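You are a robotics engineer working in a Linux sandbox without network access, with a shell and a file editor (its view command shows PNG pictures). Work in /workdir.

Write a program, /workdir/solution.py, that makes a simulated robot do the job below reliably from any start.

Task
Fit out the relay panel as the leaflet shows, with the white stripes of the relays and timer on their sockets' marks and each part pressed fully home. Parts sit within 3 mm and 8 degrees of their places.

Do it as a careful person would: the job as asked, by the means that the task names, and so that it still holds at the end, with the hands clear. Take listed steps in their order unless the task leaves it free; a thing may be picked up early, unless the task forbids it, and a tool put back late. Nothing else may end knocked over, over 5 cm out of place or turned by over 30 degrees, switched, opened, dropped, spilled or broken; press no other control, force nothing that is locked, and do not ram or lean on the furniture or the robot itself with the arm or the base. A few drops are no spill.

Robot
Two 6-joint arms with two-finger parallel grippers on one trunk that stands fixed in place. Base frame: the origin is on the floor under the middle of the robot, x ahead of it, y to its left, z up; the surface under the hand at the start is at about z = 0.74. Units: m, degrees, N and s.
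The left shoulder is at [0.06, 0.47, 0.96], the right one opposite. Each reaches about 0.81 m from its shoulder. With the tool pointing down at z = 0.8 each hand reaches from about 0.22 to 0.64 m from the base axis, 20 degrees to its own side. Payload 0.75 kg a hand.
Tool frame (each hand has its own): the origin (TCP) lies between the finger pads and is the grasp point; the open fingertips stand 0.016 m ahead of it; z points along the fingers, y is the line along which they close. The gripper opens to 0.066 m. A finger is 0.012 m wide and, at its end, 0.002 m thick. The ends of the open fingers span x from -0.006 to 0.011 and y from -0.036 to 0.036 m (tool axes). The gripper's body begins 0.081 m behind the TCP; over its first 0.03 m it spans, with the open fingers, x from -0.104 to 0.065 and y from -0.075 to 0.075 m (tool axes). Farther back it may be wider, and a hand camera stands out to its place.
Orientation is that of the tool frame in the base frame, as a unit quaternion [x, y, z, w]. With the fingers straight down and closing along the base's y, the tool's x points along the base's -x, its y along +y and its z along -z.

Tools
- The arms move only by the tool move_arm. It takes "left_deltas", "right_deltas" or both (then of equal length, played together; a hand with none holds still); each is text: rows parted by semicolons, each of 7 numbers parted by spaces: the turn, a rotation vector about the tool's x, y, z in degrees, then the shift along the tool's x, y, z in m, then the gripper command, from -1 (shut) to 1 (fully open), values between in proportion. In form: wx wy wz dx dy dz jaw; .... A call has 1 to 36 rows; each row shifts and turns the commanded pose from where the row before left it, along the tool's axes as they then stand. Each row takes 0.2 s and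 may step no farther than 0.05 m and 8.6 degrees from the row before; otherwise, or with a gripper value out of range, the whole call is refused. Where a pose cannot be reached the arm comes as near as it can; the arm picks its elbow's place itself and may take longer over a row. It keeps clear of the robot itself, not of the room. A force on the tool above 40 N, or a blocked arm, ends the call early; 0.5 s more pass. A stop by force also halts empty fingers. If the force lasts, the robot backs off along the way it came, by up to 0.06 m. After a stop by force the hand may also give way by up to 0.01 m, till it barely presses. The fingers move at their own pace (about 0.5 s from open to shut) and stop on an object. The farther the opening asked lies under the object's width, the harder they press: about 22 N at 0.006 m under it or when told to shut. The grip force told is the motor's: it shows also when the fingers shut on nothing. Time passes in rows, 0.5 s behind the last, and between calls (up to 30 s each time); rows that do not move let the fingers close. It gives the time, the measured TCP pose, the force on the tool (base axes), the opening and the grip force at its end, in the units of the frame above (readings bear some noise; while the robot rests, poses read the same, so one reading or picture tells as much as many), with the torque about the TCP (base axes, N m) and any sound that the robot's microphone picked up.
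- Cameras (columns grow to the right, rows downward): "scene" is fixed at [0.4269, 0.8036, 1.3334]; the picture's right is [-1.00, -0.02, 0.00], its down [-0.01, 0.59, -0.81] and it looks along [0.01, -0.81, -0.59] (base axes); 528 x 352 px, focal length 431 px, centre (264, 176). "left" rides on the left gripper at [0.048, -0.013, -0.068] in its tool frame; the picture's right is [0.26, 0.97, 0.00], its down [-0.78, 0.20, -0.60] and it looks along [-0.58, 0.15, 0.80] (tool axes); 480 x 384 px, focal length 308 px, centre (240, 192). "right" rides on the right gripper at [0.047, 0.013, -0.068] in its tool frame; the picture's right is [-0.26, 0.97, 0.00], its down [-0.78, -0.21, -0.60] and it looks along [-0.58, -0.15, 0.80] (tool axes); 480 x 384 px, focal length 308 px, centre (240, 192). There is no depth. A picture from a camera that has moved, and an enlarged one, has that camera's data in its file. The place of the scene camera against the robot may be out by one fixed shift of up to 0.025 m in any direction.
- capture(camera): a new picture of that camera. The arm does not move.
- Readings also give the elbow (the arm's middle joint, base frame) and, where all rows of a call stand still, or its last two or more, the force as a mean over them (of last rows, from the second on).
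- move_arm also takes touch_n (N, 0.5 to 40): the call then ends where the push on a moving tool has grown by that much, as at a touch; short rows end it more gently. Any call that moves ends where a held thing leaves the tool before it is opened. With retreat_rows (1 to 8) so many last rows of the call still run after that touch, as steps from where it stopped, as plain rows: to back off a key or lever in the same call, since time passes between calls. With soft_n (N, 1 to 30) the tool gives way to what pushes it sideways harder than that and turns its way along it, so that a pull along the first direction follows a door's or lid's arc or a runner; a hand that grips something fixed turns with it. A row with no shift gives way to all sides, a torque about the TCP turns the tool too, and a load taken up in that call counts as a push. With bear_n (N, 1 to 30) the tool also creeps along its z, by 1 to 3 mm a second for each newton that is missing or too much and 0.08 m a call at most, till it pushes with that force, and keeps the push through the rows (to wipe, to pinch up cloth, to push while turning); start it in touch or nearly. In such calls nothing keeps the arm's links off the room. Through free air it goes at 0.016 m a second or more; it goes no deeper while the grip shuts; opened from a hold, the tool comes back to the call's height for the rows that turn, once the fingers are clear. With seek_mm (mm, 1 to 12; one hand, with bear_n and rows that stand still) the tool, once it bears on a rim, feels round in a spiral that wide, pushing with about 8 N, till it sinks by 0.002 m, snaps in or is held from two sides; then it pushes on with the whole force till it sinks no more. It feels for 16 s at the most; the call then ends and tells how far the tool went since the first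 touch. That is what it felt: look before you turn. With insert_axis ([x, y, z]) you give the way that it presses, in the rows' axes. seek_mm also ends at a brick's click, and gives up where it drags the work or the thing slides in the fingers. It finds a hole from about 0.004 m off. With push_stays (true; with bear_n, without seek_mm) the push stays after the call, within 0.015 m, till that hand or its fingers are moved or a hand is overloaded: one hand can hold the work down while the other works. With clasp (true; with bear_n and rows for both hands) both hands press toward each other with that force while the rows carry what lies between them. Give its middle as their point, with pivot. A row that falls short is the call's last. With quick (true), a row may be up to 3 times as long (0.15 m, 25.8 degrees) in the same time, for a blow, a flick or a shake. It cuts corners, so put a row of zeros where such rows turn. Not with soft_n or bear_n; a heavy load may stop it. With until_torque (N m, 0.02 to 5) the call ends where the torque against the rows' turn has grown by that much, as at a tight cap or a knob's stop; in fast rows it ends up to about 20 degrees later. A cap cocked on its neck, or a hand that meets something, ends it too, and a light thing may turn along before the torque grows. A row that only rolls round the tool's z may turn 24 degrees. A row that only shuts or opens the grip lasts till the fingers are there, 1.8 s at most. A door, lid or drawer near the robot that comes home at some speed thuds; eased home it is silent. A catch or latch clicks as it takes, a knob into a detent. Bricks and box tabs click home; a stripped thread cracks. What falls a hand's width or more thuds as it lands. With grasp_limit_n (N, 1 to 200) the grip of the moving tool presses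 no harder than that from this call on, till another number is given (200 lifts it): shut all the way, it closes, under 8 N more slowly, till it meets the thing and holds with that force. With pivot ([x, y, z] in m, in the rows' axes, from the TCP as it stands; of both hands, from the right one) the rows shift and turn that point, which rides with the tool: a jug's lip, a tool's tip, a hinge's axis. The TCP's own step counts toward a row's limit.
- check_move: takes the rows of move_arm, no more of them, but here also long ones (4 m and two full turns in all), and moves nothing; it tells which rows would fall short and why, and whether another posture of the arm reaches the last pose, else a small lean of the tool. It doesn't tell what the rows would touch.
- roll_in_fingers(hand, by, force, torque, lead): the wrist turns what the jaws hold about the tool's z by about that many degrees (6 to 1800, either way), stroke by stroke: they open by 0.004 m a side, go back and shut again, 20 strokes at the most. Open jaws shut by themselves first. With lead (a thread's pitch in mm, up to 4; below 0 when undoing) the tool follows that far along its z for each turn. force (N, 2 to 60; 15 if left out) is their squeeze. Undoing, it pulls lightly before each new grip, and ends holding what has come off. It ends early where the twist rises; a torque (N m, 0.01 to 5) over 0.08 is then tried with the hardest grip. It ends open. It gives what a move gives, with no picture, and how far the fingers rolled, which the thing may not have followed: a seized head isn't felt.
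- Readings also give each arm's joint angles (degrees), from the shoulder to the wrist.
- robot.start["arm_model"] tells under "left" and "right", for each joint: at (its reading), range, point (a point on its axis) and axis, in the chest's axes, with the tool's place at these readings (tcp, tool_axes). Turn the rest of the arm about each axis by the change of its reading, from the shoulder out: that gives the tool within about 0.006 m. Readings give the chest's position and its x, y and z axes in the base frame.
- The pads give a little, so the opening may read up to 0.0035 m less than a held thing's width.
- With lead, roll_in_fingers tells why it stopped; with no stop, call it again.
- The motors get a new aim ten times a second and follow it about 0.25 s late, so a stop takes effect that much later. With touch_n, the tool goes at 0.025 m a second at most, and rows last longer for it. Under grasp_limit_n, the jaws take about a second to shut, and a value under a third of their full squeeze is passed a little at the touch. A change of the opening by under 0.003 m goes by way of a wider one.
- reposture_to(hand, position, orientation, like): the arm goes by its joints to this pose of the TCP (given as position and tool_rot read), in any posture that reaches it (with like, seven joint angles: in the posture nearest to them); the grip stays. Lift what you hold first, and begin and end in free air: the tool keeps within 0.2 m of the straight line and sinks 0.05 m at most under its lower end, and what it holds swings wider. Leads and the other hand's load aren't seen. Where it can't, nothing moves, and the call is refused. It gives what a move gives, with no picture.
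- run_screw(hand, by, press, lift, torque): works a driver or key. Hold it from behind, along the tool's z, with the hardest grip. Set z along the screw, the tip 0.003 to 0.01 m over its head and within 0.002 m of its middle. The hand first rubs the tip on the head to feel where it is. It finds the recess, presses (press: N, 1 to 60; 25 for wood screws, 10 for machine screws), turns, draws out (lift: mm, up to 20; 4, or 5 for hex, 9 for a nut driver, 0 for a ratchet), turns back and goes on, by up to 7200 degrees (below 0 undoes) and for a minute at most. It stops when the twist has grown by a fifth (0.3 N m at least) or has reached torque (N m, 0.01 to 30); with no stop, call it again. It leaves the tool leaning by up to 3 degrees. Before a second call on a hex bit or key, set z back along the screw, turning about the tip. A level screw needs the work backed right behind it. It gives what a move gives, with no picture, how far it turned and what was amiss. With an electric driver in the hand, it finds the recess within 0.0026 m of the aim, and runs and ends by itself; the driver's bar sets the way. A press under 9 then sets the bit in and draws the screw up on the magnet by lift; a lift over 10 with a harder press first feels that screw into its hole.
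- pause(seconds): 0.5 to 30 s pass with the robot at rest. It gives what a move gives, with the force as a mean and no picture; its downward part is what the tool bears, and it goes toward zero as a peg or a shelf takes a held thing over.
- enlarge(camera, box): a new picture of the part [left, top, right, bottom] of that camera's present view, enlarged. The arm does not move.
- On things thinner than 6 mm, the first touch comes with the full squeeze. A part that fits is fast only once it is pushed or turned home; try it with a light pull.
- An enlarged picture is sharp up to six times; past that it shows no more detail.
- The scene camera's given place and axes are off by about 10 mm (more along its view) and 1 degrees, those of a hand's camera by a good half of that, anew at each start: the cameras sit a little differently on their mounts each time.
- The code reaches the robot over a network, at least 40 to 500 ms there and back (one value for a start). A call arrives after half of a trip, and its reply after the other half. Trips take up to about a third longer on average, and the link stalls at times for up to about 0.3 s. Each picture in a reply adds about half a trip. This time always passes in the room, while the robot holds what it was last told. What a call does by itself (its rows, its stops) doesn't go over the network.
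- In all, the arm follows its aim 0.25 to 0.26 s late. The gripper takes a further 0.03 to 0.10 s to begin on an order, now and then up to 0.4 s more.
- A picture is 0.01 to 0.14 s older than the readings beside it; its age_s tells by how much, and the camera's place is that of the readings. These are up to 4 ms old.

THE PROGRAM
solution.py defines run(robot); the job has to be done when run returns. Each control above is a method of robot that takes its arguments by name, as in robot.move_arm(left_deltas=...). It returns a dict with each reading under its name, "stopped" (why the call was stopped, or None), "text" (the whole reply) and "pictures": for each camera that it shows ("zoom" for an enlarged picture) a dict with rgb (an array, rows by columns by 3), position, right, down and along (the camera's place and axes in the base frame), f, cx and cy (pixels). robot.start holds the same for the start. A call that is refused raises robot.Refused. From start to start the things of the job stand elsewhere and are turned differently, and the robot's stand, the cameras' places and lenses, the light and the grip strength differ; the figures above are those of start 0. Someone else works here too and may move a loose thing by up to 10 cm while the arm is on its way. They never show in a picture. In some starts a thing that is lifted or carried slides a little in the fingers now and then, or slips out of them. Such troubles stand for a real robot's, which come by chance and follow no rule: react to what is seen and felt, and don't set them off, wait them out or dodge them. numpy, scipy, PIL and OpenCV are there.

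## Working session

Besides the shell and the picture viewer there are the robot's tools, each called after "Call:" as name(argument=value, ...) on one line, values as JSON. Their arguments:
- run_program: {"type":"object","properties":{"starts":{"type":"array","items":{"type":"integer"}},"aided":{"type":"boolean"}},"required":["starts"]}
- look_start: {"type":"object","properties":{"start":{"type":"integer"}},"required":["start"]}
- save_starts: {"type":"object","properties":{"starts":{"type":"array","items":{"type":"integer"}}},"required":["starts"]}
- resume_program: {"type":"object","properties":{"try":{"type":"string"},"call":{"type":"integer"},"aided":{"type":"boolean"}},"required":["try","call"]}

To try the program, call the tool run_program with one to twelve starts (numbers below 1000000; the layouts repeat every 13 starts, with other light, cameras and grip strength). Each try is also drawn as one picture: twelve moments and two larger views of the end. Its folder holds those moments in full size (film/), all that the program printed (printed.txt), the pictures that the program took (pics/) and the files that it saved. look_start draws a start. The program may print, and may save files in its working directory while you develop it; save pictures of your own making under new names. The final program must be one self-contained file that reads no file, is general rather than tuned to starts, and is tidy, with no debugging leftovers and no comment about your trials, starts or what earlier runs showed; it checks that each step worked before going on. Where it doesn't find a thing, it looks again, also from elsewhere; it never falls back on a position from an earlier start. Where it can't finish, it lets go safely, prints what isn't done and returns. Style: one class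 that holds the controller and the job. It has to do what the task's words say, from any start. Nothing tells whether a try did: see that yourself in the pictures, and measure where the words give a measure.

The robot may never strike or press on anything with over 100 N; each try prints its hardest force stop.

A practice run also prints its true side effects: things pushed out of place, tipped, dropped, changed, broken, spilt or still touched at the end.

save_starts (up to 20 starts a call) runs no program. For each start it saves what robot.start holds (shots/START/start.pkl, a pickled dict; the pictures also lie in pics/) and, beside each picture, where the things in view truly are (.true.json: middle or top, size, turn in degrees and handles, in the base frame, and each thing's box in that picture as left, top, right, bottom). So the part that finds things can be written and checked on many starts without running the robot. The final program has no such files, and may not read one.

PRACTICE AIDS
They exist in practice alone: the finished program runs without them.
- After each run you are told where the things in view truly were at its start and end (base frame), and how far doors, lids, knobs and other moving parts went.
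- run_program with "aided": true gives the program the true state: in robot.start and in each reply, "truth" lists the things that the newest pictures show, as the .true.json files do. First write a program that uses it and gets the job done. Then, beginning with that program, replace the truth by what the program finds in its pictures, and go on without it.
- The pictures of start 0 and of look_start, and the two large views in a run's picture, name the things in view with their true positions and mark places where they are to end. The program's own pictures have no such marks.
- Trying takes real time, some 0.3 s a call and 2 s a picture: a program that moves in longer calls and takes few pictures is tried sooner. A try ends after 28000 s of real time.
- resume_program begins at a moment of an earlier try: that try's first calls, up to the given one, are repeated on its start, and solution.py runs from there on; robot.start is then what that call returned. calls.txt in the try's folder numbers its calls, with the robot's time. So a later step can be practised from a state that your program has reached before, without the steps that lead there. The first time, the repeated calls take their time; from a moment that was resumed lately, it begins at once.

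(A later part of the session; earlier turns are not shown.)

Call:
run_program(starts=[158,159,160,161,162,163,164,165,166,167,168,169])

```text
start 158: the program ran to its end; ended at 1695 s after 798 calls; force stops 0; side effects: none; picture: runs/040_start158/film.png
truly, at the start (base frame, m): blue topped relay middle [0.698, 0.194, 0.772], turned -180.0 degrees; orange relay middle [0.637, 0.227, 0.772], turned 25.0 degrees; blue topped relay middle [0.717, 0.364, 0.772], turned 73.0 degrees; grey timer middle [0.351, 0.212, 0.774], turned 149.0 degrees; green fuse middle [0.491, -0.079, 0.755], turned 92.0 degrees; green fuse middle [0.658, -0.086, 0.747], turned 166.0 degrees; red fuse middle [0.604, -0.207, 0.747], turned 167.0 degrees; clear fuse cover middle [0.658, 0.066, 0.758], turned -11.0 degrees; clear fuse cover middle [0.377, -0.15, 0.758], turned 111.0 degrees; clear fuse cover middle [0.328, 0.094, 0.758], turned 93.0 degrees; blue link plug middle [0.478, 0.316, 0.759], turned -114.0 degrees; black link plug middle [0.609, 0.295, 0.759], turned -1.0 degrees; new blue coil middle [0.485, -0.26, 0.753], turned -82.0 degrees
truly, at the end (base frame, m): blue topped relay middle [0.579, 0.129, 0.785], turned -90.0 degrees; orange relay middle [0.58, 0.191, 0.785], turned -90.0 degrees; blue topped relay middle [0.579, 0.253, 0.785], turned -90.0 degrees; grey timer middle [0.58, 0.067, 0.786], turned -90.0 degrees; green fuse middle [0.489, 0.262, 0.77], turned -90.0 degrees; green fuse middle [0.489, 0.222, 0.77], turned -90.0 degrees; red fuse middle [0.489, 0.182, 0.77], turned 90.0 degrees; clear fuse cover middle [0.488, 0.182, 0.776], turned -90.0 degrees; clear fuse cover middle [0.488, 0.222, 0.776], turned 90.0 degrees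; clear fuse cover middle [0.488, 0.262, 0.776], turned -90.0 degrees; red link plug middle [0.512, 0.124, 0.771], turned -90.0 degrees; yellow link plug middle [0.512, 0.064, 0.771], turned 90.0 degrees; blue link plug middle [0.468, 0.124, 0.771], turned 90.0 degrees; black link plug middle [0.468, 0.065, 0.771], turned -90.0 degrees; grey arc cover middle [0.5, -0.42, 0.83], turned -90.0 degrees; red armature middle [0.5, -0.42, 0.812], turned -90.0 degrees
All parts are fitted.

start 159: the program ran to its end; ended at 1690 s after 867 calls; force stops 0; side effects: none; picture: runs/040_start159/film.png
truly, at the start (base frame, m): blue topped relay middle [0.296, 0.331, 0.756], turned 136.0 degrees; orange relay middle [0.679, 0.34, 0.772], turned 41.0 degrees; blue topped relay middle [0.397, 0.281, 0.756], turned 57.0 degrees; grey timer middle [0.475, 0.213, 0.768], turned 90.0 degrees; green fuse middle [0.354, 0.038, 0.747], turned 82.0 degrees; green fuse middle [0.387, 0.117, 0.747], turned 51.0 degrees; red fuse middle [0.377, -0.042, 0.747], turned 172.0 degrees; clear fuse cover middle [0.543, -0.098, 0.758], turned -87.0 degrees; clear fuse cover middle [0.296, -0.13, 0.758], turned 164.0 degrees; clear fuse cover middle [0.407, -0.301, 0.758], turned 10.0 degrees; yellow link plug middle [0.66, 0.124, 0.759], turned -67.0 degrees; blue link plug middle [0.692, 0.397, 0.759], turned 175.0 degrees; black link plug middle [0.3, 0.162, 0.759], turned 163.0 degrees; blue work shirt middle [0.517, 0.623, 0.784], its own corners (two of the hem, then the upper outer ends) [[0.423, 0.615, 0.744], [0.527, 0.642, 0.742], [0.436, 0.494, 0.752], [0.448, 0.682, 0.741]], the middle of its top edge [0.627, 0.591, 0.744], 12% lying open
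truly, at the end (base frame, m): blue topped relay middle [0.58, 0.029, 0.785], turned -90.0 degrees; orange relay middle [0.58, 0.091, 0.784], turned -90.0 degrees; blue topped relay middle [0.579, 0.154, 0.785], turned -90.0 degrees; grey timer middle [0.579, -0.033, 0.787], turned -90.0 degrees; green fuse middle [0.489, 0.122, 0.77], turned -90.0 degrees; green fuse middle [0.489, 0.162, 0.77], turned 90.0 degrees; red fuse middle [0.489, 0.082, 0.77], turned -90.0 degrees; clear fuse cover middle [0.488, 0.082, 0.776], turned -89.0 degrees; clear fuse cover middle [0.488, 0.162, 0.776], turned -90.0 degrees; clear fuse cover middle [0.488, 0.122, 0.776], turned -90.0 degrees; red link plug middle [0.512, 0.024, 0.771], turned 90.0 degrees; yellow link plug middle [0.512, -0.036, 0.771], turned -90.0 degrees; blue link plug middle [0.468, 0.024, 0.771], turned 90.0 degrees; black link plug middle [0.468, -0.036, 0.771], turned -90.0 degrees
blue relay: the part slipped out of the fingers
All parts are fitted.

start 160: the program ran to its end; ended at 1996 s after 860 calls; force stops 0; side effects: none; picture: runs/040_start160/film.png
truly, at the start (base frame, m): blue topped relay middle [0.387, 0.117, 0.756], turned -85.0 degrees; orange relay middle [0.32, 0.307, 0.772], turned 23.0 degrees; blue topped relay middle [0.633, -0.003, 0.772], turned -141.0 degrees; grey timer middle [0.348, 0.241, 0.774], turned -122.0 degrees; green fuse middle [0.569, -0.213, 0.747], turned 149.0 degrees; green fuse middle [0.556, -0.106, 0.747], turned 62.0 degrees; red fuse middle [0.309, -0.12, 0.747], turned -169.0 degrees; clear fuse cover middle [0.307, -0.199, 0.758], turned -36.0 degrees; clear fuse cover middle [0.412, -0.296, 0.758], turned -145.0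 degrees; clear fuse cover middle [0.338, 0.004, 0.758], turned -18.0 degrees; red link plug middle [0.417, 0.376, 0.759], turned 128.0 degrees; yellow link plug middle [0.714, 0.347, 0.759], turned -159.0 degrees; blue link plug middle [0.659, 0.174, 0.759], turned -141.0 degrees; black link plug middle [0.66, 0.308, 0.746], turned -35.0 degrees; blue work shirt middle [0.517, 0.623, 0.784], its own corners (two of the hem, then the upper outer ends) [[0.423, 0.615, 0.744], [0.527, 0.642, 0.742], [0.436, 0.494, 0.752], [0.448, 0.682, 0.741]], the middle of its top edge [0.627, 0.591, 0.744], 12% lying open
truly, at the end (base frame, m): blue topped relay middle [0.579, 0.153, 0.785], turned -90.0 degrees; orange relay middle [0.58, 0.091, 0.784], turned -90.0 degrees; blue topped relay middle [0.58, 0.029, 0.785], turned -90.0 degrees; grey timer middle [0.579, -0.033, 0.787], turned -90.0 degrees; green fuse middle [0.489, 0.162, 0.77], turned -90.0 degrees; green fuse middle [0.489, 0.122, 0.77], turned -90.0 degrees; red fuse middle [0.489, 0.082, 0.77], turned -90.0 degrees; clear fuse cover middle [0.488, 0.082, 0.776], turned -90.0 degrees; clear fuse cover middle [0.488, 0.122, 0.776], turned 90.0 degrees; clear fuse cover middle [0.488, 0.162, 0.776], turned -90.0 degrees; red link plug middle [0.512, 0.024, 0.771], turned -90.0 degrees; yellow link plug middle [0.512, -0.036, 0.771], turned 90.0 degrees; blue link plug middle [0.468, 0.024, 0.771], turned -90.0 degrees; black link plug middle [0.468, -0.036, 0.771], turned -90.0 degrees
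green fuse: the jaws didn't shut on the part as they should
All parts are fitted.

start 161: the program ran to its end; ended at 2091 s after 889 calls; force stops 0; side effects: none; picture: runs/040_start161/film.png
truly, at the start (base frame, m): blue topped relay middle [0.322, 0.125, 0.772], turned 57.0 degrees; orange relay middle [0.354, 0.022, 0.772], turned 92.0 degrees; blue topped relay middle [0.397, 0.39, 0.772], turned 51.0 degrees; grey timer middle [0.688, 0.125, 0.756], turned 177.0 degrees; green fuse middle [0.648, -0.148, 0.747], turned -70.0 degrees; green fuse middle [0.564, -0.107, 0.747], turned 65.0 degrees; red fuse middle [0.428, -0.045, 0.752], turned 104.0 degrees; clear fuse cover middle [0.563, -0.179, 0.758], turned 102.0 degrees; clear fuse cover middle [0.641, -0.079, 0.758], turned 178.0 degrees; clear fuse cover middle [0.544, -0.255, 0.758], turned 167.0 degrees; red link plug middle [0.618, 0.214, 0.762], turned 0.0 degrees; yellow link plug middle [0.383, 0.144, 0.759], turned 27.0 degrees; blue link plug middle [0.446, 0.204, 0.759], turned 46.0 degrees; black link plug middle [0.353, 0.223, 0.759], turned 50.0 degrees; blue work shirt middle [0.516, 0.623, 0.784], its own corners (two of the hem, then the upper outer ends) [[0.423, 0.615, 0.744], [0.527, 0.642, 0.742], [0.436, 0.494, 0.752], [0.448, 0.682, 0.741]], the middle of its top edge [0.627, 0.591, 0.744], 12% lying open
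truly, at the end (base frame, m): blue topped relay middle [0.581, 0.029, 0.785], turned -90.0 degrees; orange relay middle [0.58, 0.091, 0.785], turned -90.0 degrees; blue topped relay middle [0.58, 0.153, 0.784], turned -90.0 degrees; grey timer middle [0.58, -0.032, 0.787], turned -90.0 degrees; green fuse middle [0.489, 0.162, 0.77], turned -90.0 degrees; green fuse middle [0.489, 0.122, 0.77], turned -90.0 degrees; red fuse middle [0.489, 0.082, 0.77], turned -90.0 degrees; clear fuse cover middle [0.488, 0.122, 0.776], turned -90.0 degrees; clear fuse cover middle [0.488, 0.082, 0.776], turned -90.0 degrees; clear fuse cover middle [0.488, 0.162, 0.776], turned -90.0 degrees; red link plug middle [0.512, 0.025, 0.771], turned -90.0 degrees; yellow link plug middle [0.512, -0.035, 0.771], turned 90.0 degrees; blue link plug middle [0.468, 0.024, 0.77], turned 90.0 degrees; black link plug middle [0.468, -0.036, 0.771], turned 90.0 degrees; new blue coil middle [0.485, -0.36, 0.753], turned -82.0 degrees
fuse cover: the jaws didn't shut on the part as they should
All parts are fitted.

start 162: the program ran to its end; ended at 2087 s after 993 calls; force stops 0; side effects: none; picture: runs/040_start162/film.png
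truly, at the start (base frame, m): blue topped relay middle [0.321, 0.126, 0.772], turned 102.0 degrees; orange relay middle [0.661, 0.422, 0.772], turned -33.0 degrees; blue topped relay middle [0.588, 0.105, 0.772], turned 58.0 degrees; grey timer middle [0.628, 0.178, 0.756], turned 75.0 degrees; green fuse middle [0.346, -0.219, 0.747], turned 62.0 degrees; green fuse middle [0.328, 0.019, 0.747], turned 2.0 degrees; red fuse middle [0.451, 0.102, 0.755], turned 87.0 degrees; clear fuse cover middle [0.288, -0.037, 0.758], turned 79.0 degrees; clear fuse cover middle [0.526, -0.167, 0.758], turned 23.0 degrees; clear fuse cover middle [0.61, -0.056, 0.758], turned -160.0 degrees; red link plug middle [0.757, 0.285, 0.759], turned -22.0 degrees; yellow link plug middle [0.38, 0.146, 0.759], turned 158.0 degrees; blue link plug middle [0.336, 0.242, 0.759], turned -22.0 degrees; black link plug middle [0.386, 0.246, 0.759], turned 60.0 degrees; new blue coil middle [0.435, -0.31, 0.753], turned -82.0 degrees
truly, at the end (base frame, m): blue topped relay middle [0.529, 0.08, 0.785], turned -90.0 degrees; orange relay middle [0.53, 0.141, 0.785], turned -90.0 degrees; blue topped relay middle [0.53, 0.203, 0.784], turned -90.0 degrees; grey timer middle [0.53, 0.017, 0.786], turned -90.0 degrees; green fuse middle [0.439, 0.172, 0.77], turned -90.0 degrees; green fuse middle [0.439, 0.212, 0.77], turned 90.0 degrees; red fuse middle [0.438, 0.132, 0.77], turned -90.0 degrees; clear fuse cover middle [0.438, 0.212, 0.776], turned -90.0 degrees; clear fuse cover middle [0.438, 0.172, 0.776], turned 90.0 degrees; clear fuse cover middle [0.438, 0.132, 0.776], turned -90.0 degrees; red link plug middle [0.462, 0.074, 0.771], turned -90.0 degrees; yellow link plug middle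 [0.462, 0.014, 0.771], turned 90.0 degrees; blue link plug middle [0.418, 0.074, 0.771], turned 90.0 degrees; black link plug middle [0.418, 0.014, 0.771], turned -90.0 degrees; grey arc cover middle [0.45, -0.47, 0.83], turned -90.0 degrees; red armature middle [0.45, -0.47, 0.812], turned -90.0 degrees
All parts are fitted.

start 163: the program ran to its end; ended at 2047 s after 818 calls; force stops 0; side effects: none; picture: runs/040_start163/film.png
truly, at the start (base frame, m): blue topped relay middle [0.63, 0.146, 0.772], turned 98.0 degrees; orange relay middle [0.619, -0.057, 0.772], turned 84.0 degrees; blue topped relay middle [0.632, 0.074, 0.772], turned 16.0 degrees; grey timer middle [0.547, -0.06, 0.77], turned -160.0 degrees; green fuse middle [0.353, -0.236, 0.747], turned -3.0 degrees; green fuse middle [0.459, -0.538, 0.747], turned 13.0 degrees; red fuse middle [0.624, -0.114, 0.747], turned 53.0 degrees; clear fuse cover middle [0.303, -0.468, 0.758], turned 80.0 degrees; clear fuse cover middle [0.53, -0.509, 0.758], turned 143.0 degrees; clear fuse cover middle [0.615, -0.353, 0.758], turned -166.0 degrees; red link plug middle [0.347, -0.069, 0.759], turned -86.0 degrees; yellow link plug middle [0.539, -0.372, 0.759], turned -26.0 degrees; blue link plug middle [0.309, 0.071, 0.759], turned -177.0 degrees; black link plug middle [0.492, 0.127, 0.759], turned 67.0 degrees; blue work shirt middle [0.467, 0.373, 0.784], its own corners (two of the hem, then the upper outer ends) [[0.373, 0.365, 0.744], [0.477, 0.392, 0.742], [0.386, 0.244, 0.752], [0.398, 0.432, 0.741]], the middle of its top edge [0.577, 0.341, 0.744], 12% lying open
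truly, at the end (base frame, m): blue topped relay middle [0.53, -0.097, 0.785], turned -90.0 degrees; orange relay middle [0.53, -0.159, 0.784], turned -90.0 degrees; blue topped relay middle [0.529, -0.221, 0.785], turned -90.0 degrees; grey timer middle [0.531, -0.283, 0.787], turned -90.0 degrees; green fuse middle [0.439, -0.128, 0.77], turned -90.0 degrees; green fuse middle [0.439, -0.088, 0.77], turned 90.0 degrees; red fuse middle [0.439, -0.168, 0.77], turned -90.0 degrees; clear fuse cover middle [0.438, -0.128, 0.776], turned -90.0 degrees; clear fuse cover middle [0.438, -0.088, 0.776], turned -91.0 degrees; clear fuse cover middle [0.438, -0.168, 0.776], turned -90.0 degrees; red link plug middle [0.462, -0.226, 0.77], turned -90.0 degrees; yellow link plug middle [0.462, -0.286, 0.77], turned -90.0 degrees; blue link plug middle [0.418, -0.226, 0.771], turned -90.0 degrees; black link plug middle [0.418, -0.286, 0.771], turned 90.0 degrees; blue work shirt middle [0.467, 0.373, 0.784], its own corners (two of the hem, then the upper outer ends) [[0.373, 0.365, 0.744], [0.477, 0.392, 0.742], [0.386, 0.244, 0.752], [0.398, 0.432, 0.741]], the middle of its top edge [0.577, 0.341, 0.744], 12% lying open
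fuse cover: the jaws didn't shut on the part as they should
All parts are fitted.

start 164: the program ran to its end; ended at 1529 s after 726 calls; force stops 0; side effects: none; picture: runs/040_start164/film.png
truly, at the start (base frame, m): blue topped relay middle [0.602, -0.068, 0.772], turned 153.0 degrees; orange relay middle [0.612, 0.234, 0.772], turned -34.0 degrees; blue topped relay middle [0.582, 0.069, 0.772], turned -20.0 degrees; grey timer middle [0.33, 0.059, 0.774], turned -161.0 degrees; green fuse middle [0.526, -0.25, 0.747], turned 65.0 degrees; green fuse middle [0.369, 0.211, 0.747], turned 108.0 degrees; red fuse middle [0.275, -0.17, 0.747], turned -17.0 degrees; clear fuse cover middle [0.341, -0.259, 0.758], turned 6.0 degrees; clear fuse cover middle [0.326, -0.047, 0.758], turned 14.0 degrees; clear fuse cover middle [0.637, -0.15, 0.758], turned 42.0 degrees; red link plug middle [0.621, 0.16, 0.759], turned -109.0 degrees; yellow link plug middle [0.396, 0.374, 0.759], turned 127.0 degrees; blue link plug middle [0.309, 0.333, 0.759], turned -75.0 degrees; black link plug middle [0.485, 0.215, 0.759], turned 33.0 degrees; new blue coil middle [0.435, -0.36, 0.753], turned -82.0 degrees
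truly, at the end (base frame, m): blue topped relay middle [0.53, 0.029, 0.784], turned -90.0 degrees; orange relay middle [0.53, 0.091, 0.784], turned -90.0 degrees; blue topped relay middle [0.53, 0.153, 0.785], turned -90.0 degrees; grey timer middle [0.529, -0.033, 0.787], turned -90.0 degrees; green fuse middle [0.439, 0.122, 0.77], turned 90.0 degrees; green fuse middle [0.439, 0.162, 0.77], turned 90.0 degrees; red fuse middle [0.439, 0.082, 0.77], turned 90.0 degrees; clear fuse cover middle [0.438, 0.122, 0.776], turned -90.0 degrees; clear fuse cover middle [0.438, 0.162, 0.776], turned 90.0 degrees; clear fuse cover middle [0.438, 0.082, 0.776], turned 91.0 degrees; red link plug middle [0.462, 0.025, 0.771], turned -90.0 degrees; yellow link plug middle [0.462, -0.036, 0.771], turned -90.0 degrees; blue link plug middle [0.418, 0.024, 0.771], turned 90.0 degrees; black link plug middle [0.418, -0.036, 0.771], turned -90.0 degrees; grey arc cover middle [0.45, -0.52, 0.83], turned -90.0 degrees; new blue coil middle [0.435, -0.36, 0.753], turned -82.0 degrees
green fuse: the jaws didn't shut on the part as they should
All parts are fitted.

start 165: the program ran to its end; ended at 1749 s after 829 calls; force stops 0; side effects: none; picture: runs/040_start165/film.png
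truly, at the start (base frame, m): blue topped relay middle [0.517, 0.228, 0.756], turned 22.0 degrees; orange relay middle [0.346, 0.077, 0.772], turned -147.0 degrees; blue topped relay middle [0.397, -0.061, 0.772], turned -126.0 degrees; grey timer middle [0.574, 0.023, 0.768], turned 0.0 degrees; green fuse middle [0.427, -0.147, 0.752], turned 125.0 degrees; green fuse middle [0.386, -0.424, 0.747], turned -137.0 degrees; red fuse middle [0.291, -0.246, 0.747], turned 97.0 degrees; clear fuse cover middle [0.546, -0.463, 0.758], turned 102.0 degrees; clear fuse cover middle [0.391, -0.279, 0.758], turned -45.0 degrees; clear fuse cover middle [0.611, -0.329, 0.758], turned -117.0 degrees; red link plug middle [0.309, -0.133, 0.759], turned -26.0 degrees; yellow link plug middle [0.349, -0.082, 0.759], turned -101.0 degrees; blue link plug middle [0.514, 0.012, 0.749], turned -22.0 degrees; black link plug middle [0.665, -0.154, 0.759], turned -8.0 degrees; new blue coil middle [0.485, -0.56, 0.753], turned -82.0 degrees
truly, at the end (base frame, m): blue topped relay middle [0.58, -0.171, 0.784], turned -90.0 degrees; orange relay middle [0.58, -0.109, 0.785], turned -90.0 degrees; blue topped relay middle [0.581, -0.047, 0.785], turned -90.0 degrees; grey timer middle [0.58, -0.233, 0.786], turned -90.0 degrees; green fuse middle [0.489, -0.078, 0.77], turned 90.0 degrees; green fuse middle [0.489, -0.038, 0.77], turned 90.0 degrees; red fuse middle [0.489, -0.118, 0.77], turned -90.0 degrees; clear fuse cover middle [0.488, -0.078, 0.776], turned -90.0 degrees; clear fuse cover middle [0.488, -0.118, 0.776], turned -90.0 degrees; clear fuse cover middle [0.488, -0.038, 0.776], turned -90.0 degrees; red link plug middle [0.512, -0.176, 0.771], turned 90.0 degrees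; yellow link plug middle [0.512, -0.236, 0.771], turned 90.0 degrees; blue link plug middle [0.468, -0.176, 0.771], turned -90.0 degrees; black link plug middle [0.468, -0.236, 0.771], turned 90.0 degrees
timer: stopped in row 2 (right hand): the held thing left the tool; the commanded pose is now the measured one
All parts are fitted.

start 166: the program ran to its end; ended at 1594 s after 755 calls; force stops 0; side effects: none; picture: runs/040_start166/film.png
truly, at the start (base frame, m): blue topped relay middle [0.705, 0.198, 0.772], turned 76.0 degrees; orange relay middle [0.637, 0.074, 0.772], turned -100.0 degrees; blue topped relay middle [0.411, 0.063, 0.772], turned -178.0 degrees; grey timer middle [0.316, 0.065, 0.774], turned 133.0 degrees; green fuse middle [0.609, -0.378, 0.747], turned -120.0 degrees; green fuse middle [0.311, -0.441, 0.747], turned 139.0 degrees; red fuse middle [0.359, -0.325, 0.747], turned -9.0 degrees; clear fuse cover middle [0.357, -0.078, 0.758], turned 89.0 degrees; clear fuse cover middle [0.506, -0.325, 0.758], turned -152.0 degrees; clear fuse cover middle [0.631, -0.271, 0.758], turned 173.0 degrees; red link plug middle [0.617, 0.135, 0.759], turned -179.0 degrees; yellow link plug middle [0.587, -0.122, 0.759], turned 149.0 degrees; blue link plug middle [0.3, 0.169, 0.759], turned -135.0 degrees; black link plug middle [0.634, -0.039, 0.759], turned -71.0 degrees
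truly, at the end (base frame, m): blue topped relay middle [0.53, -0.121, 0.785], turned -90.0 degrees; orange relay middle [0.531, -0.059, 0.785], turned -90.0 degrees; blue topped relay middle [0.53, 0.003, 0.785], turned -90.0 degrees; grey timer middle [0.53, -0.183, 0.786], turned -90.0 degrees; green fuse middle [0.439, 0.012, 0.77], turned -90.0 degrees; green fuse middle [0.439, -0.028, 0.77], turned -90.0 degrees; red fuse middle [0.439, -0.068, 0.77], turned 90.0 degrees; clear fuse cover middle [0.438, -0.028, 0.776], turned 90.0 degrees; clear fuse cover middle [0.438, 0.012, 0.776], turned 90.0 degrees; clear fuse cover middle [0.438, -0.068, 0.776], turned -90.0 degrees; red link plug middle [0.462, -0.126, 0.771], turned -90.0 degrees; yellow link plug middle [0.462, -0.186, 0.771], turned 90.0 degrees; blue link plug middle [0.418, -0.126, 0.771], turned -90.0 degrees; black link plug middle [0.418, -0.186, 0.771], turned -90.0 degrees; blue work shirt middle [0.467, 0.473, 0.784], its own corners (two of the hem, then the upper outer ends) [[0.373, 0.465, 0.744], [0.477, 0.492, 0.742], [0.386, 0.344, 0.752], [0.398, 0.532, 0.741]], the middle of its top edge [0.577, 0.441, 0.744], 12% lying open
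blue relay: the part isn't where it was
All parts are fitted.

start 167: the program ran to its end; ended at 2067 s after 1035 calls; force stops 0; side effects: none; picture: runs/040_start167/film.png
truly, at the start (base frame, m): blue topped relay middle [0.476, 0.066, 0.772], turned 147.0 degrees; orange relay middle [0.544, 0.375, 0.756], turned 64.0 degrees; blue topped relay middle [0.35, 0.154, 0.772], turned -117.0 degrees; grey timer middle [0.652, 0.376, 0.756], turned -16.0 degrees; green fuse middle [0.539, -0.129, 0.747], turned 88.0 degrees; green fuse middle [0.407, -0.166, 0.747], turned 35.0 degrees; red fuse middle [0.587, -0.295, 0.747], turned 16.0 degrees; clear fuse cover middle [0.446, -0.26, 0.758], turned 11.0 degrees; clear fuse cover middle [0.637, -0.188, 0.758], turned -86.0 degrees; clear fuse cover middle [0.454, -0.384, 0.758], turned -91.0 degrees; red link plug middle [0.436, 0.3, 0.759], turned 126.0 degrees; yellow link plug middle [0.654, -0.14, 0.759], turned 74.0 degrees; blue link plug middle [0.722, 0.298, 0.759], turned -64.0 degrees; black link plug middle [0.481, -0.007, 0.759], turned -111.0 degrees; new blue coil middle [0.535, -0.41, 0.753], turned -82.0 degrees
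truly, at the end (base frame, m): blue topped relay middle [0.629, 0.103, 0.785], turned -90.0 degrees; orange relay middle [0.63, 0.041, 0.784], turned -90.0 degrees; blue topped relay middle [0.629, -0.021, 0.785], turned -90.0 degrees; grey timer middle [0.63, -0.083, 0.786], turned -90.0 degrees; green fuse middle [0.539, 0.072, 0.77], turned -90.0 degrees; green fuse middle [0.539, 0.112, 0.77], turned -90.0 degrees; red fuse middle [0.539, 0.032, 0.77], turned 90.0 degrees; clear fuse cover middle [0.538, 0.112, 0.776], turned -90.0 degrees; clear fuse cover middle [0.538, 0.032, 0.776], turned -90.0 degrees; clear fuse cover middle [0.538, 0.072, 0.776], turned 90.0 degrees; red link plug middle [0.562, -0.026, 0.771], turned -90.0 degrees; yellow link plug middle [0.562, -0.086, 0.771], turned 90.0 degrees; blue link plug middle [0.518, -0.026, 0.771], turned -90.0 degrees; black link plug middle [0.518, -0.086, 0.77], turned -90.0 degrees
orange relay: the part slipped out of the fingers
All parts are fitted.

start 168: the program ran to its end; ended at 1780 s after 877 calls; force stops 1, the hardest at 42 N; side effects: none; picture: runs/040_start168/film.png
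truly, at the start (base frame, m): blue topped relay middle [0.363, 0.265, 0.772], turned -129.0 degrees; orange relay middle [0.545, 0.375, 0.756], turned -116.0 degrees; blue topped relay middle [0.469, 0.212, 0.777], turned -90.0 degrees; grey timer middle [0.631, 0.119, 0.774], turned -74.0 degrees; green fuse middle [0.604, -0.156, 0.747], turned -13.0 degrees; green fuse middle [0.583, -0.335, 0.747], turned -177.0 degrees; red fuse middle [0.397, -0.136, 0.747], turned -13.0 degrees; clear fuse cover middle [0.407, 0.015, 0.758], turned -134.0 degrees; clear fuse cover middle [0.645, -0.261, 0.758], turned 4.0 degrees; clear fuse cover middle [0.331, -0.316, 0.758], turned -88.0 degrees; red link plug middle [0.671, 0.293, 0.759], turned -103.0 degrees; yellow link plug middle [0.652, -0.128, 0.759], turned 77.0 degrees; blue link plug middle [0.465, 0.15, 0.759], turned -25.0 degrees; black link plug middle [0.312, 0.066, 0.759], turned 125.0 degrees; new blue coil middle [0.485, -0.41, 0.753], turned -82.0 degrees
truly, at the end (base frame, m): blue topped relay middle [0.58, -0.021, 0.785], turned -90.0 degrees; orange relay middle [0.579, 0.041, 0.785], turned -90.0 degrees; blue topped relay middle [0.58, 0.103, 0.785], turned -90.0 degrees; grey timer middle [0.58, -0.083, 0.787], turned -90.0 degrees; green fuse middle [0.489, 0.072, 0.77], turned -90.0 degrees; green fuse middle [0.489, 0.112, 0.77], turned -89.0 degrees; red fuse middle [0.489, 0.032, 0.77], turned 90.0 degrees; clear fuse cover middle [0.488, 0.112, 0.776], turned -90.0 degrees; clear fuse cover middle [0.488, 0.032, 0.776], turned 91.0 degrees; clear fuse cover middle [0.488, 0.072, 0.776], turned 90.0 degrees; red link plug middle [0.512, -0.025, 0.771], turned -90.0 degrees; yellow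 link plug middle [0.512, -0.086, 0.771], turned 90.0 degrees; blue link plug middle [0.468, -0.026, 0.771], turned -90.0 degrees; black link plug middle [0.468, -0.086, 0.771], turned 90.0 degrees
All parts are fitted.

start 169: the program ran to its end; ended at 1798 s after 879 calls; force stops 0; side effects: none; picture: runs/040_start169/film.png
truly, at the start (base frame, m): blue topped relay middle [0.428, 0.023, 0.772], turned 10.0 degrees; orange relay middle [0.369, 0.105, 0.772], turned 87.0 degrees; blue topped relay middle [0.312, 0.234, 0.772], turned 125.0 degrees; grey timer middle [0.49, 0.203, 0.766], turned 158.0 degrees; green fuse middle [0.485, -0.093, 0.747], turned -71.0 degrees; green fuse middle [0.72, -0.181, 0.747], turned -171.0 degrees; red fuse middle [0.615, -0.135, 0.747], turned 81.0 degrees; clear fuse cover middle [0.542, -0.196, 0.758], turned 25.0 degrees; clear fuse cover middle [0.573, -0.296, 0.758], turned -160.0 degrees; clear fuse cover middle [0.278, -0.045, 0.758], turned -16.0 degrees; red link plug middle [0.292, 0.152, 0.759], turned 100.0 degrees; yellow link plug middle [0.412, -0.033, 0.759], turned 93.0 degrees; blue link plug middle [0.614, 0.399, 0.759], turned -160.0 degrees; black link plug middle [0.674, 0.131, 0.759], turned -94.0 degrees; new blue coil middle [0.485, -0.36, 0.753], turned -82.0 degrees
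truly, at the end (base frame, m): blue topped relay middle [0.58, 0.029, 0.785], turned -90.0 degrees; orange relay middle [0.58, 0.091, 0.784], turned -90.0 degrees; blue topped relay middle [0.58, 0.153, 0.785], turned -90.0 degrees; grey timer middle [0.58, -0.033, 0.786], turned -90.0 degrees; green fuse middle [0.489, 0.162, 0.77], turned 90.0 degrees; green fuse middle [0.488, 0.122, 0.77], turned -90.0 degrees; red fuse middle [0.489, 0.082, 0.77], turned -90.0 degrees; clear fuse cover middle [0.488, 0.082, 0.776], turned -90.0 degrees; clear fuse cover middle [0.488, 0.122, 0.776], turned -90.0 degrees; clear fuse cover middle [0.488, 0.162, 0.776], turned 90.0 degrees; red link plug middle [0.512, 0.024, 0.771], turned -90.0 degrees; yellow link plug middle [0.512, -0.036, 0.771], turned 90.0 degrees; blue link plug middle [0.468, 0.024, 0.771], turned -90.0 degrees; black link plug middle [0.468, -0.036, 0.771], turned 90.0 degrees
All parts are fitted.
```

```bash
cd /workdir && cp -r src keep/src040 && for d in runs/040_*; do echo "== $d snaps $(grep -c 'heard snap' $d/log.txt)"; grep -E "MISHAP|drag |PRESS|STOPPED|pop|thud|END" $d/log.txt | cut -c1-130; awk '/==== MOVE/{k=$5;e=0} / shut /{if(k=="fuse" && $4>40){e=1}} / measure | set down/{if(e)print "    ",substr($0,1,75)}' $d/log.txt; done
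```

```text
== runs/040_start158 snaps 14
1695 END cpu 117 real 1769 home 14
== runs/040_start159 snaps 14
1016 PRESS 0.19 1.14 0.54 True
1395 STOPPED stopped in row 5 (left hand): the held thing left the tool; the commanded pose is now the measured one []
1395 MISHAP the part slipped out of the fingers
1690 END cpu 142 real 1803 home 14
== runs/040_start160 snaps 14
473 MISHAP the jaws didn't shut on the part as they should
1680 PRESS 1.72 0.84 2.99 False
1996 END cpu 137 real 1955 home 14
== runs/040_start161 snaps 15
881 MISHAP the jaws didn't shut on the part as they should
1180 heard pop
1200 PRESS 0.13 1.90 0.43 True
1562 PRESS 0.37 1.21 0.69 True
2090 END cpu 152 real 2085 home 14
== runs/040_start162 snaps 14
2087 END cpu 226 real 2130 home 14
     851 measure [120, 121] redF g 1.17 o 0.71 moved [ 0.5 -0.5 0.6] 0 
     859 set down 0.47
== runs/040_start163 snaps 14
680 MISHAP the jaws didn't shut on the part as they should
2047 END cpu 139 real 1932 home 14
== runs/040_start164 snaps 14
421 MISHAP the jaws didn't shut on the part as they should
1529 END cpu 112 real 1695 home 14
== runs/040_start165 snaps 14
1540 STOPPED stopped in row 2 (right hand): the held thing left the tool; the commanded pose is now the measured one []
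1540 MISHAP stopped in row 2 (right hand): the held thing left the tool; the commanded pose is now the measured one
1749 END cpu 171 real 1881 home 14
== runs/040_start166 snaps 14
1284 MISHAP the part isn't where it was
1594 END cpu 117 real 1728 home 14
== runs/040_start167 snaps 14
1273 PRESS 0.52 1.08 1.97 True
1538 STOPPED stopped in row 5 (left hand): the held thing left the tool; the commanded pose is now the measured one []
1538 MISHAP the part slipped out of the fingers
2067 END cpu 153 real 2110 home 14
     550 measure [75, 76] greF g 1.05 o 0.76 moved [0.6 1.4 3.1] 0 
     556 set down -0.38
== runs/040_start168 snaps 14
570 PRESS 0.69 5.10 0.26 False
1066 PRESS 0.82 1.15 2.10 True
1780 END cpu 151 real 1879 home 14
== runs/040_start169 snaps 14
1798 END cpu 114 real 1865 home 14
     579 measure [77, 78] greF g 0.90 o 0.78 moved [ 1.2 1.2 -1.3] 0 
     585 set down -0.67
```

```bash
cd /workdir; for r in 160 161 163 164; do echo "== $r"; grep -v -e aligned -e settle runs/040_start$r/log.txt | grep -B3 -A4 "MISHAP the jaws" | cut -c1-120; done; echo; grep -v aligned runs/040_start161/log.txt | awk '$1>=1150 && $1<=1225' | cut -c1-150; echo; grep -v aligned runs/040_start168/log.txt | awk '$1>=525 && $1<=600' | cut -c1-150
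```

```text
== 160
453 ==== MOVE green fuse 4.02 right [ 571.8 -207.5 747.1] call 147 cpu 74 real 648
462 hover [61] greF g 0.97 o 0.81 moved [ 0.3 -0.7 0. ] 0 
473 shut 0.00 13.70 [-1.8 3. 1.2] 19.40
473 MISHAP the jaws didn't shut on the part as they should
488 inspect [62, 63] greF g 0.20 o 0.51 moved [-0.5 21.5 12.5] 60 
523 pass False 8 ['greenfuse']
546 inspect [69, 70] greF g 1.08 o 0.82 moved [-0.4 -1.8 2.9] 0 
546 pass True 3 []
== 161
864 ==== MOVE grey cover 0.04 left [309.9 -39.4 756.3] call 322 cpu 96 real 1032
872 hover [99] greC g 1.27 o 0.79 moved [0.7 1.1 0.5] 0 
881 shut 0.00 12.00 [0. 0.2 0.5] 25.90
881 MISHAP the jaws didn't shut on the part as they should
902 inspect [100, 101] greC g 0.14 o 0.31 moved [-27.9 26.8 12.8] 125 
936 pass False 8 ['greycover']
952 inspect [107, 108] greC g 1.21 o 0.80 moved [ 0.2 -0.5 -0.1] 0 
952 pass True 3 []
== 163
664 ==== MOVE grey cover 0.00 right [ 534.4 -507.3 756.9] call 230 cpu 67 real 768
670 hover [80] greC g 1.16 o 0.79 moved [-0.5 -0.4 0.5] 0 
680 shut 0.00 12.00 [-0.7 -0.4 1.1] 25.90
680 MISHAP the jaws didn't shut on the part as they should
694 inspect [81, 82] greC g 0.10 o 0.29 moved [21.1 21.5 -2.6] 91 
725 pass False 8 ['greycover']
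737 inspect [88, 89] greC g 1.17 o 0.80 moved [ 0.2 -0.6 0.3] 0 
737 pass True 3 []
== 164
405 ==== MOVE green fuse 0.02 left [368.6 212.4 746.6] call 140 cpu 63 real 610
413 hover [59] greF g 0.98 o 0.73 moved [ 0.1 -0.2 -0.1] 0 
421 shut 0.00 13.70 [-0.2 1.5 1.8] 22.50
421 MISHAP the jaws didn't shut on the part as they should
435 inspect [60, 61] greF g 0.05 o 0.31 moved [ 23.1 -25. 6.6] 158 
460 pass False 8 ['greenfuse']
470 inspect [67, 68] greF g 0.98 o 0.83 moved [-0.3 -0.4 2.1] 0 
470 pass True 3 []

1151 settle [0.8 0. 0. ] 2.34 [0.7 0. 0.2]
1153 settle [0.9 0.3 0. ] 0.65 [0.7 0. 0.1]
1154 shut 28.70 30.00 [-1.2 1. 0.4] 33.40
1166 measure [129, 130] greC g 1.02 o 0.72 moved [-0. 1.8 0.2] 1 
1170 settle [ 0.6 -2.9 0. ] 3.36 [ 0.5 0.2 -0.3]
1171 settle [ 0.5 -2.9 0. ] -2.63 [ 0.3 0.3 -0.2]
1172 settle [ 1.8 -1.6 0. ] -2.55 [0.6 0.5 0.1]
1174 measure [131, 132] greC g 1.02 o 0.72 moved [-0.3 -0.2 -0.3] 0 
1176 settle [1.1 0.2 0. ] -2.61 [0.5 0.1 0.2]
1176 pre [ 1.1 0.2 24.4 -0.1 -0.1 -0.5]
1176 heard snap
1180 stop stopped in row 3 (right hand): it sank and bears again, or is held from two sides; the commanded pose is now t []
1180 seek True [ 0.2 1.4 0.9 0.3 -0.1 0.2]
1180 heard pop
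1200 in seat [133, 134] greC g 1.26 o 0.83 moved [ 0.1 -0.1 1.9] 0 
1200 PRESS 0.13 1.90 0.43 True
1213 settle [1.7 1.2 0. ] 4.52 [-0.3 -0.1 0.1]
1214 settle [1.4 1.4 0. ] 0.90 [-0.2 -0.2 -0. ]
1215 settle [-0.2 0.3 0. ] -0.29 [-0.1 -0.1 0.2]
1218 push 4.00 [ 0.2 -0.5] 6.01 [-5.3, 4.0, 0.8] False
1218 heard snap
1220 push 9.00 [-2.8 2.5] 3.21 [-2.7, 3.2, 6.4] False
1221 push 14.00 [-2.3 1.4] 1.27 [-6.4, 6.7, 12.6] False
1222 push 19.00 [-2.1 1.3] 0.98 [-9.9, 7.5, 17.6] False
1224 push 24.00 [-2. 1.3] 0.79 [-10.8, 8.4, 21.5] False
1225 push 29.00 [-2. 1.3] 0.62 [-9.8, 8.6, 24.4] False

530 stop stopped in row 3 (right hand): the force on the tool passed its limit at 42 N (the readings are from after the []
530 seek False [ 1.7 1.9 3.9 0.9 -0.8 1. ]
530 measure [77, 78] greF g 0.91 o 0.70 moved [-0.8 -0.1 0.6] 0 
532 push 4.00 [0.9 0.1] 4.76 [-4.0, -5.8, 0.9] False
533 push 9.00 [0.3 0.9] 11.33 [-2.7, -3.4, -0.3] False
534 push 14.00 [-1. -1.8] 8.92 [-5.0, -5.5, 1.1] False
535 push 19.00 [-1. -1.8] 9.02 [-0.7, -1.5, 1.9] False
536 push 24.00 [-0.8 -2. ] 7.52 [-1.7, -2.7, 3.5] False
537 push 29.00 [-0.8 -0.9] 6.93 [-2.2, -3.9, 6.6] False
538 push 34.00 [-0.3 -0.3] 5.82 [-1.3, -1.5, 10.1] False
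540 push 39.00 [-0. -0.2] 5.32 [-4.1, -5.4, 13.7] False
541 push 44.00 [ 0.2 -0.3] 4.61 [-1.1, -0.8, 14.4] False
542 push 49.00 [0.8 0. ] 4.11 [-2.3, -3.4, 17.2] False
543 push 54.00 [0.7 0. ] 4.02 [-0.7, -2.4, 17.8] False
544 push 59.00 [0.8 0. ] 4.02 [5.8, 6.9, 22.2] False
570 in seat [79, 80] greF g 1.06 o 0.83 moved [0.1 0.3 0.7] 24 
570 PRESS 0.69 5.10 0.26 False
585 settle [-0.8 0.6 0. ] 3.83 [0.2 0.4 0.1]
586 settle [-0.8 0.6 0. ] 1.63 [0.2 0.4 0.1]
588 settle [-1.1 1.3 0. ] -1.33 [0.3 0.2 0.2]
589 settle [-0.9 1. 0. ] -3.52 [0.4 0.2 0.3]
592 push 4.00 [0. 1.] 6.01 [7.0, -5.8, 4.5] False
594 push 9.00 [-0. 0.9] 5.30 [3.3, -3.4, 4.5] False
595 push 14.00 [-1. 2.6] 2.51 [2.0, -1.2, 8.3] False
595 heard snap
596 push 19.00 [-1.1 2.5] 2.22 [-4.0, 3.6, 13.2] False
597 push 24.00 [-0.5 2.8] -0.34 [-0.8, -0.3, 16.9] False
598 push 29.00 [-0.6 3.1] -0.84 [-1.9, 1.4, 20.3] False
599 push 34.00 [-0.6 3. ] -1.12 [-6.6, 8.0, 24.6] False
```

```bash
cd /workdir && python3 dev/final.py && cp solution.py keep/solution041.py; grep -n -i -E "truth|open\(|pickle|\bnote\(|\bseen\(|debug|trial|start [0-9]|runs?/|import " solution.py; grep -n "print(" solution.py; grep -c "^class " solution.py; grep -n "#" solution.py | grep -v -- "-----"
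```

```text
unused var search score
unused var cast_votes tally
unused def __init__
undefined set() 2259 lines
10:import contextlib
11:import functools
13:import cv2
14:import numpy as np
15:from scipy import ndimage
16:from scipy.spatial.transform import Rotation
2186:            print(f"{name_of(part['kind'])}: {mishap}")
2204:            print("A part was not heard to latch, though all that can be reached were pressed again.")
2226:                print(f"{name_of(seated['kind'])}: {mishap}")
2248:            print("Stopped:", mishap)
2255:        print("Not fitted: " + ", ".join(names) if names else "All parts are fitted.")
1
205:# The panel's x points away from the robot. A part's frame is that of its seat on the panel.
584:STRETCH = 0.602  # the farthest that a wrist gets from its shoulder
587:# For each joint: its angle when the arm is drawn back, its greatest angle, and its stiffness in N m per radian.
592:# Points in the tool's frame: where the pads grip, where the fingers end, and about where the camera sits.
877:ON_KNOB = turn("y", -160)  # the timer upside down, resting on its knob and on one edge
1147:            if kind["shape"] == "fuse":  # its roll doesn't show, so that is kept as it was
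1191:NEAR = (0.2, 0.27, 0.35, 0.45)  # distances for a close look at a part
1192:FAR = (0.3, 0.36, 0.45)  # distances for a look round it
1277:PLAY = 0.008  # how much wider than a part the jaws have to be before a grasp
1278:RELEASE = 0.006  # how far they have to open to let go
1279:REGRASP = 3.0  # the cost of setting a part down and taking it anew
1479:        bearable = 0.6 if seated["kind"]["shape"] == "cover" else 2.5  # a cover comes loose at a light knock
```

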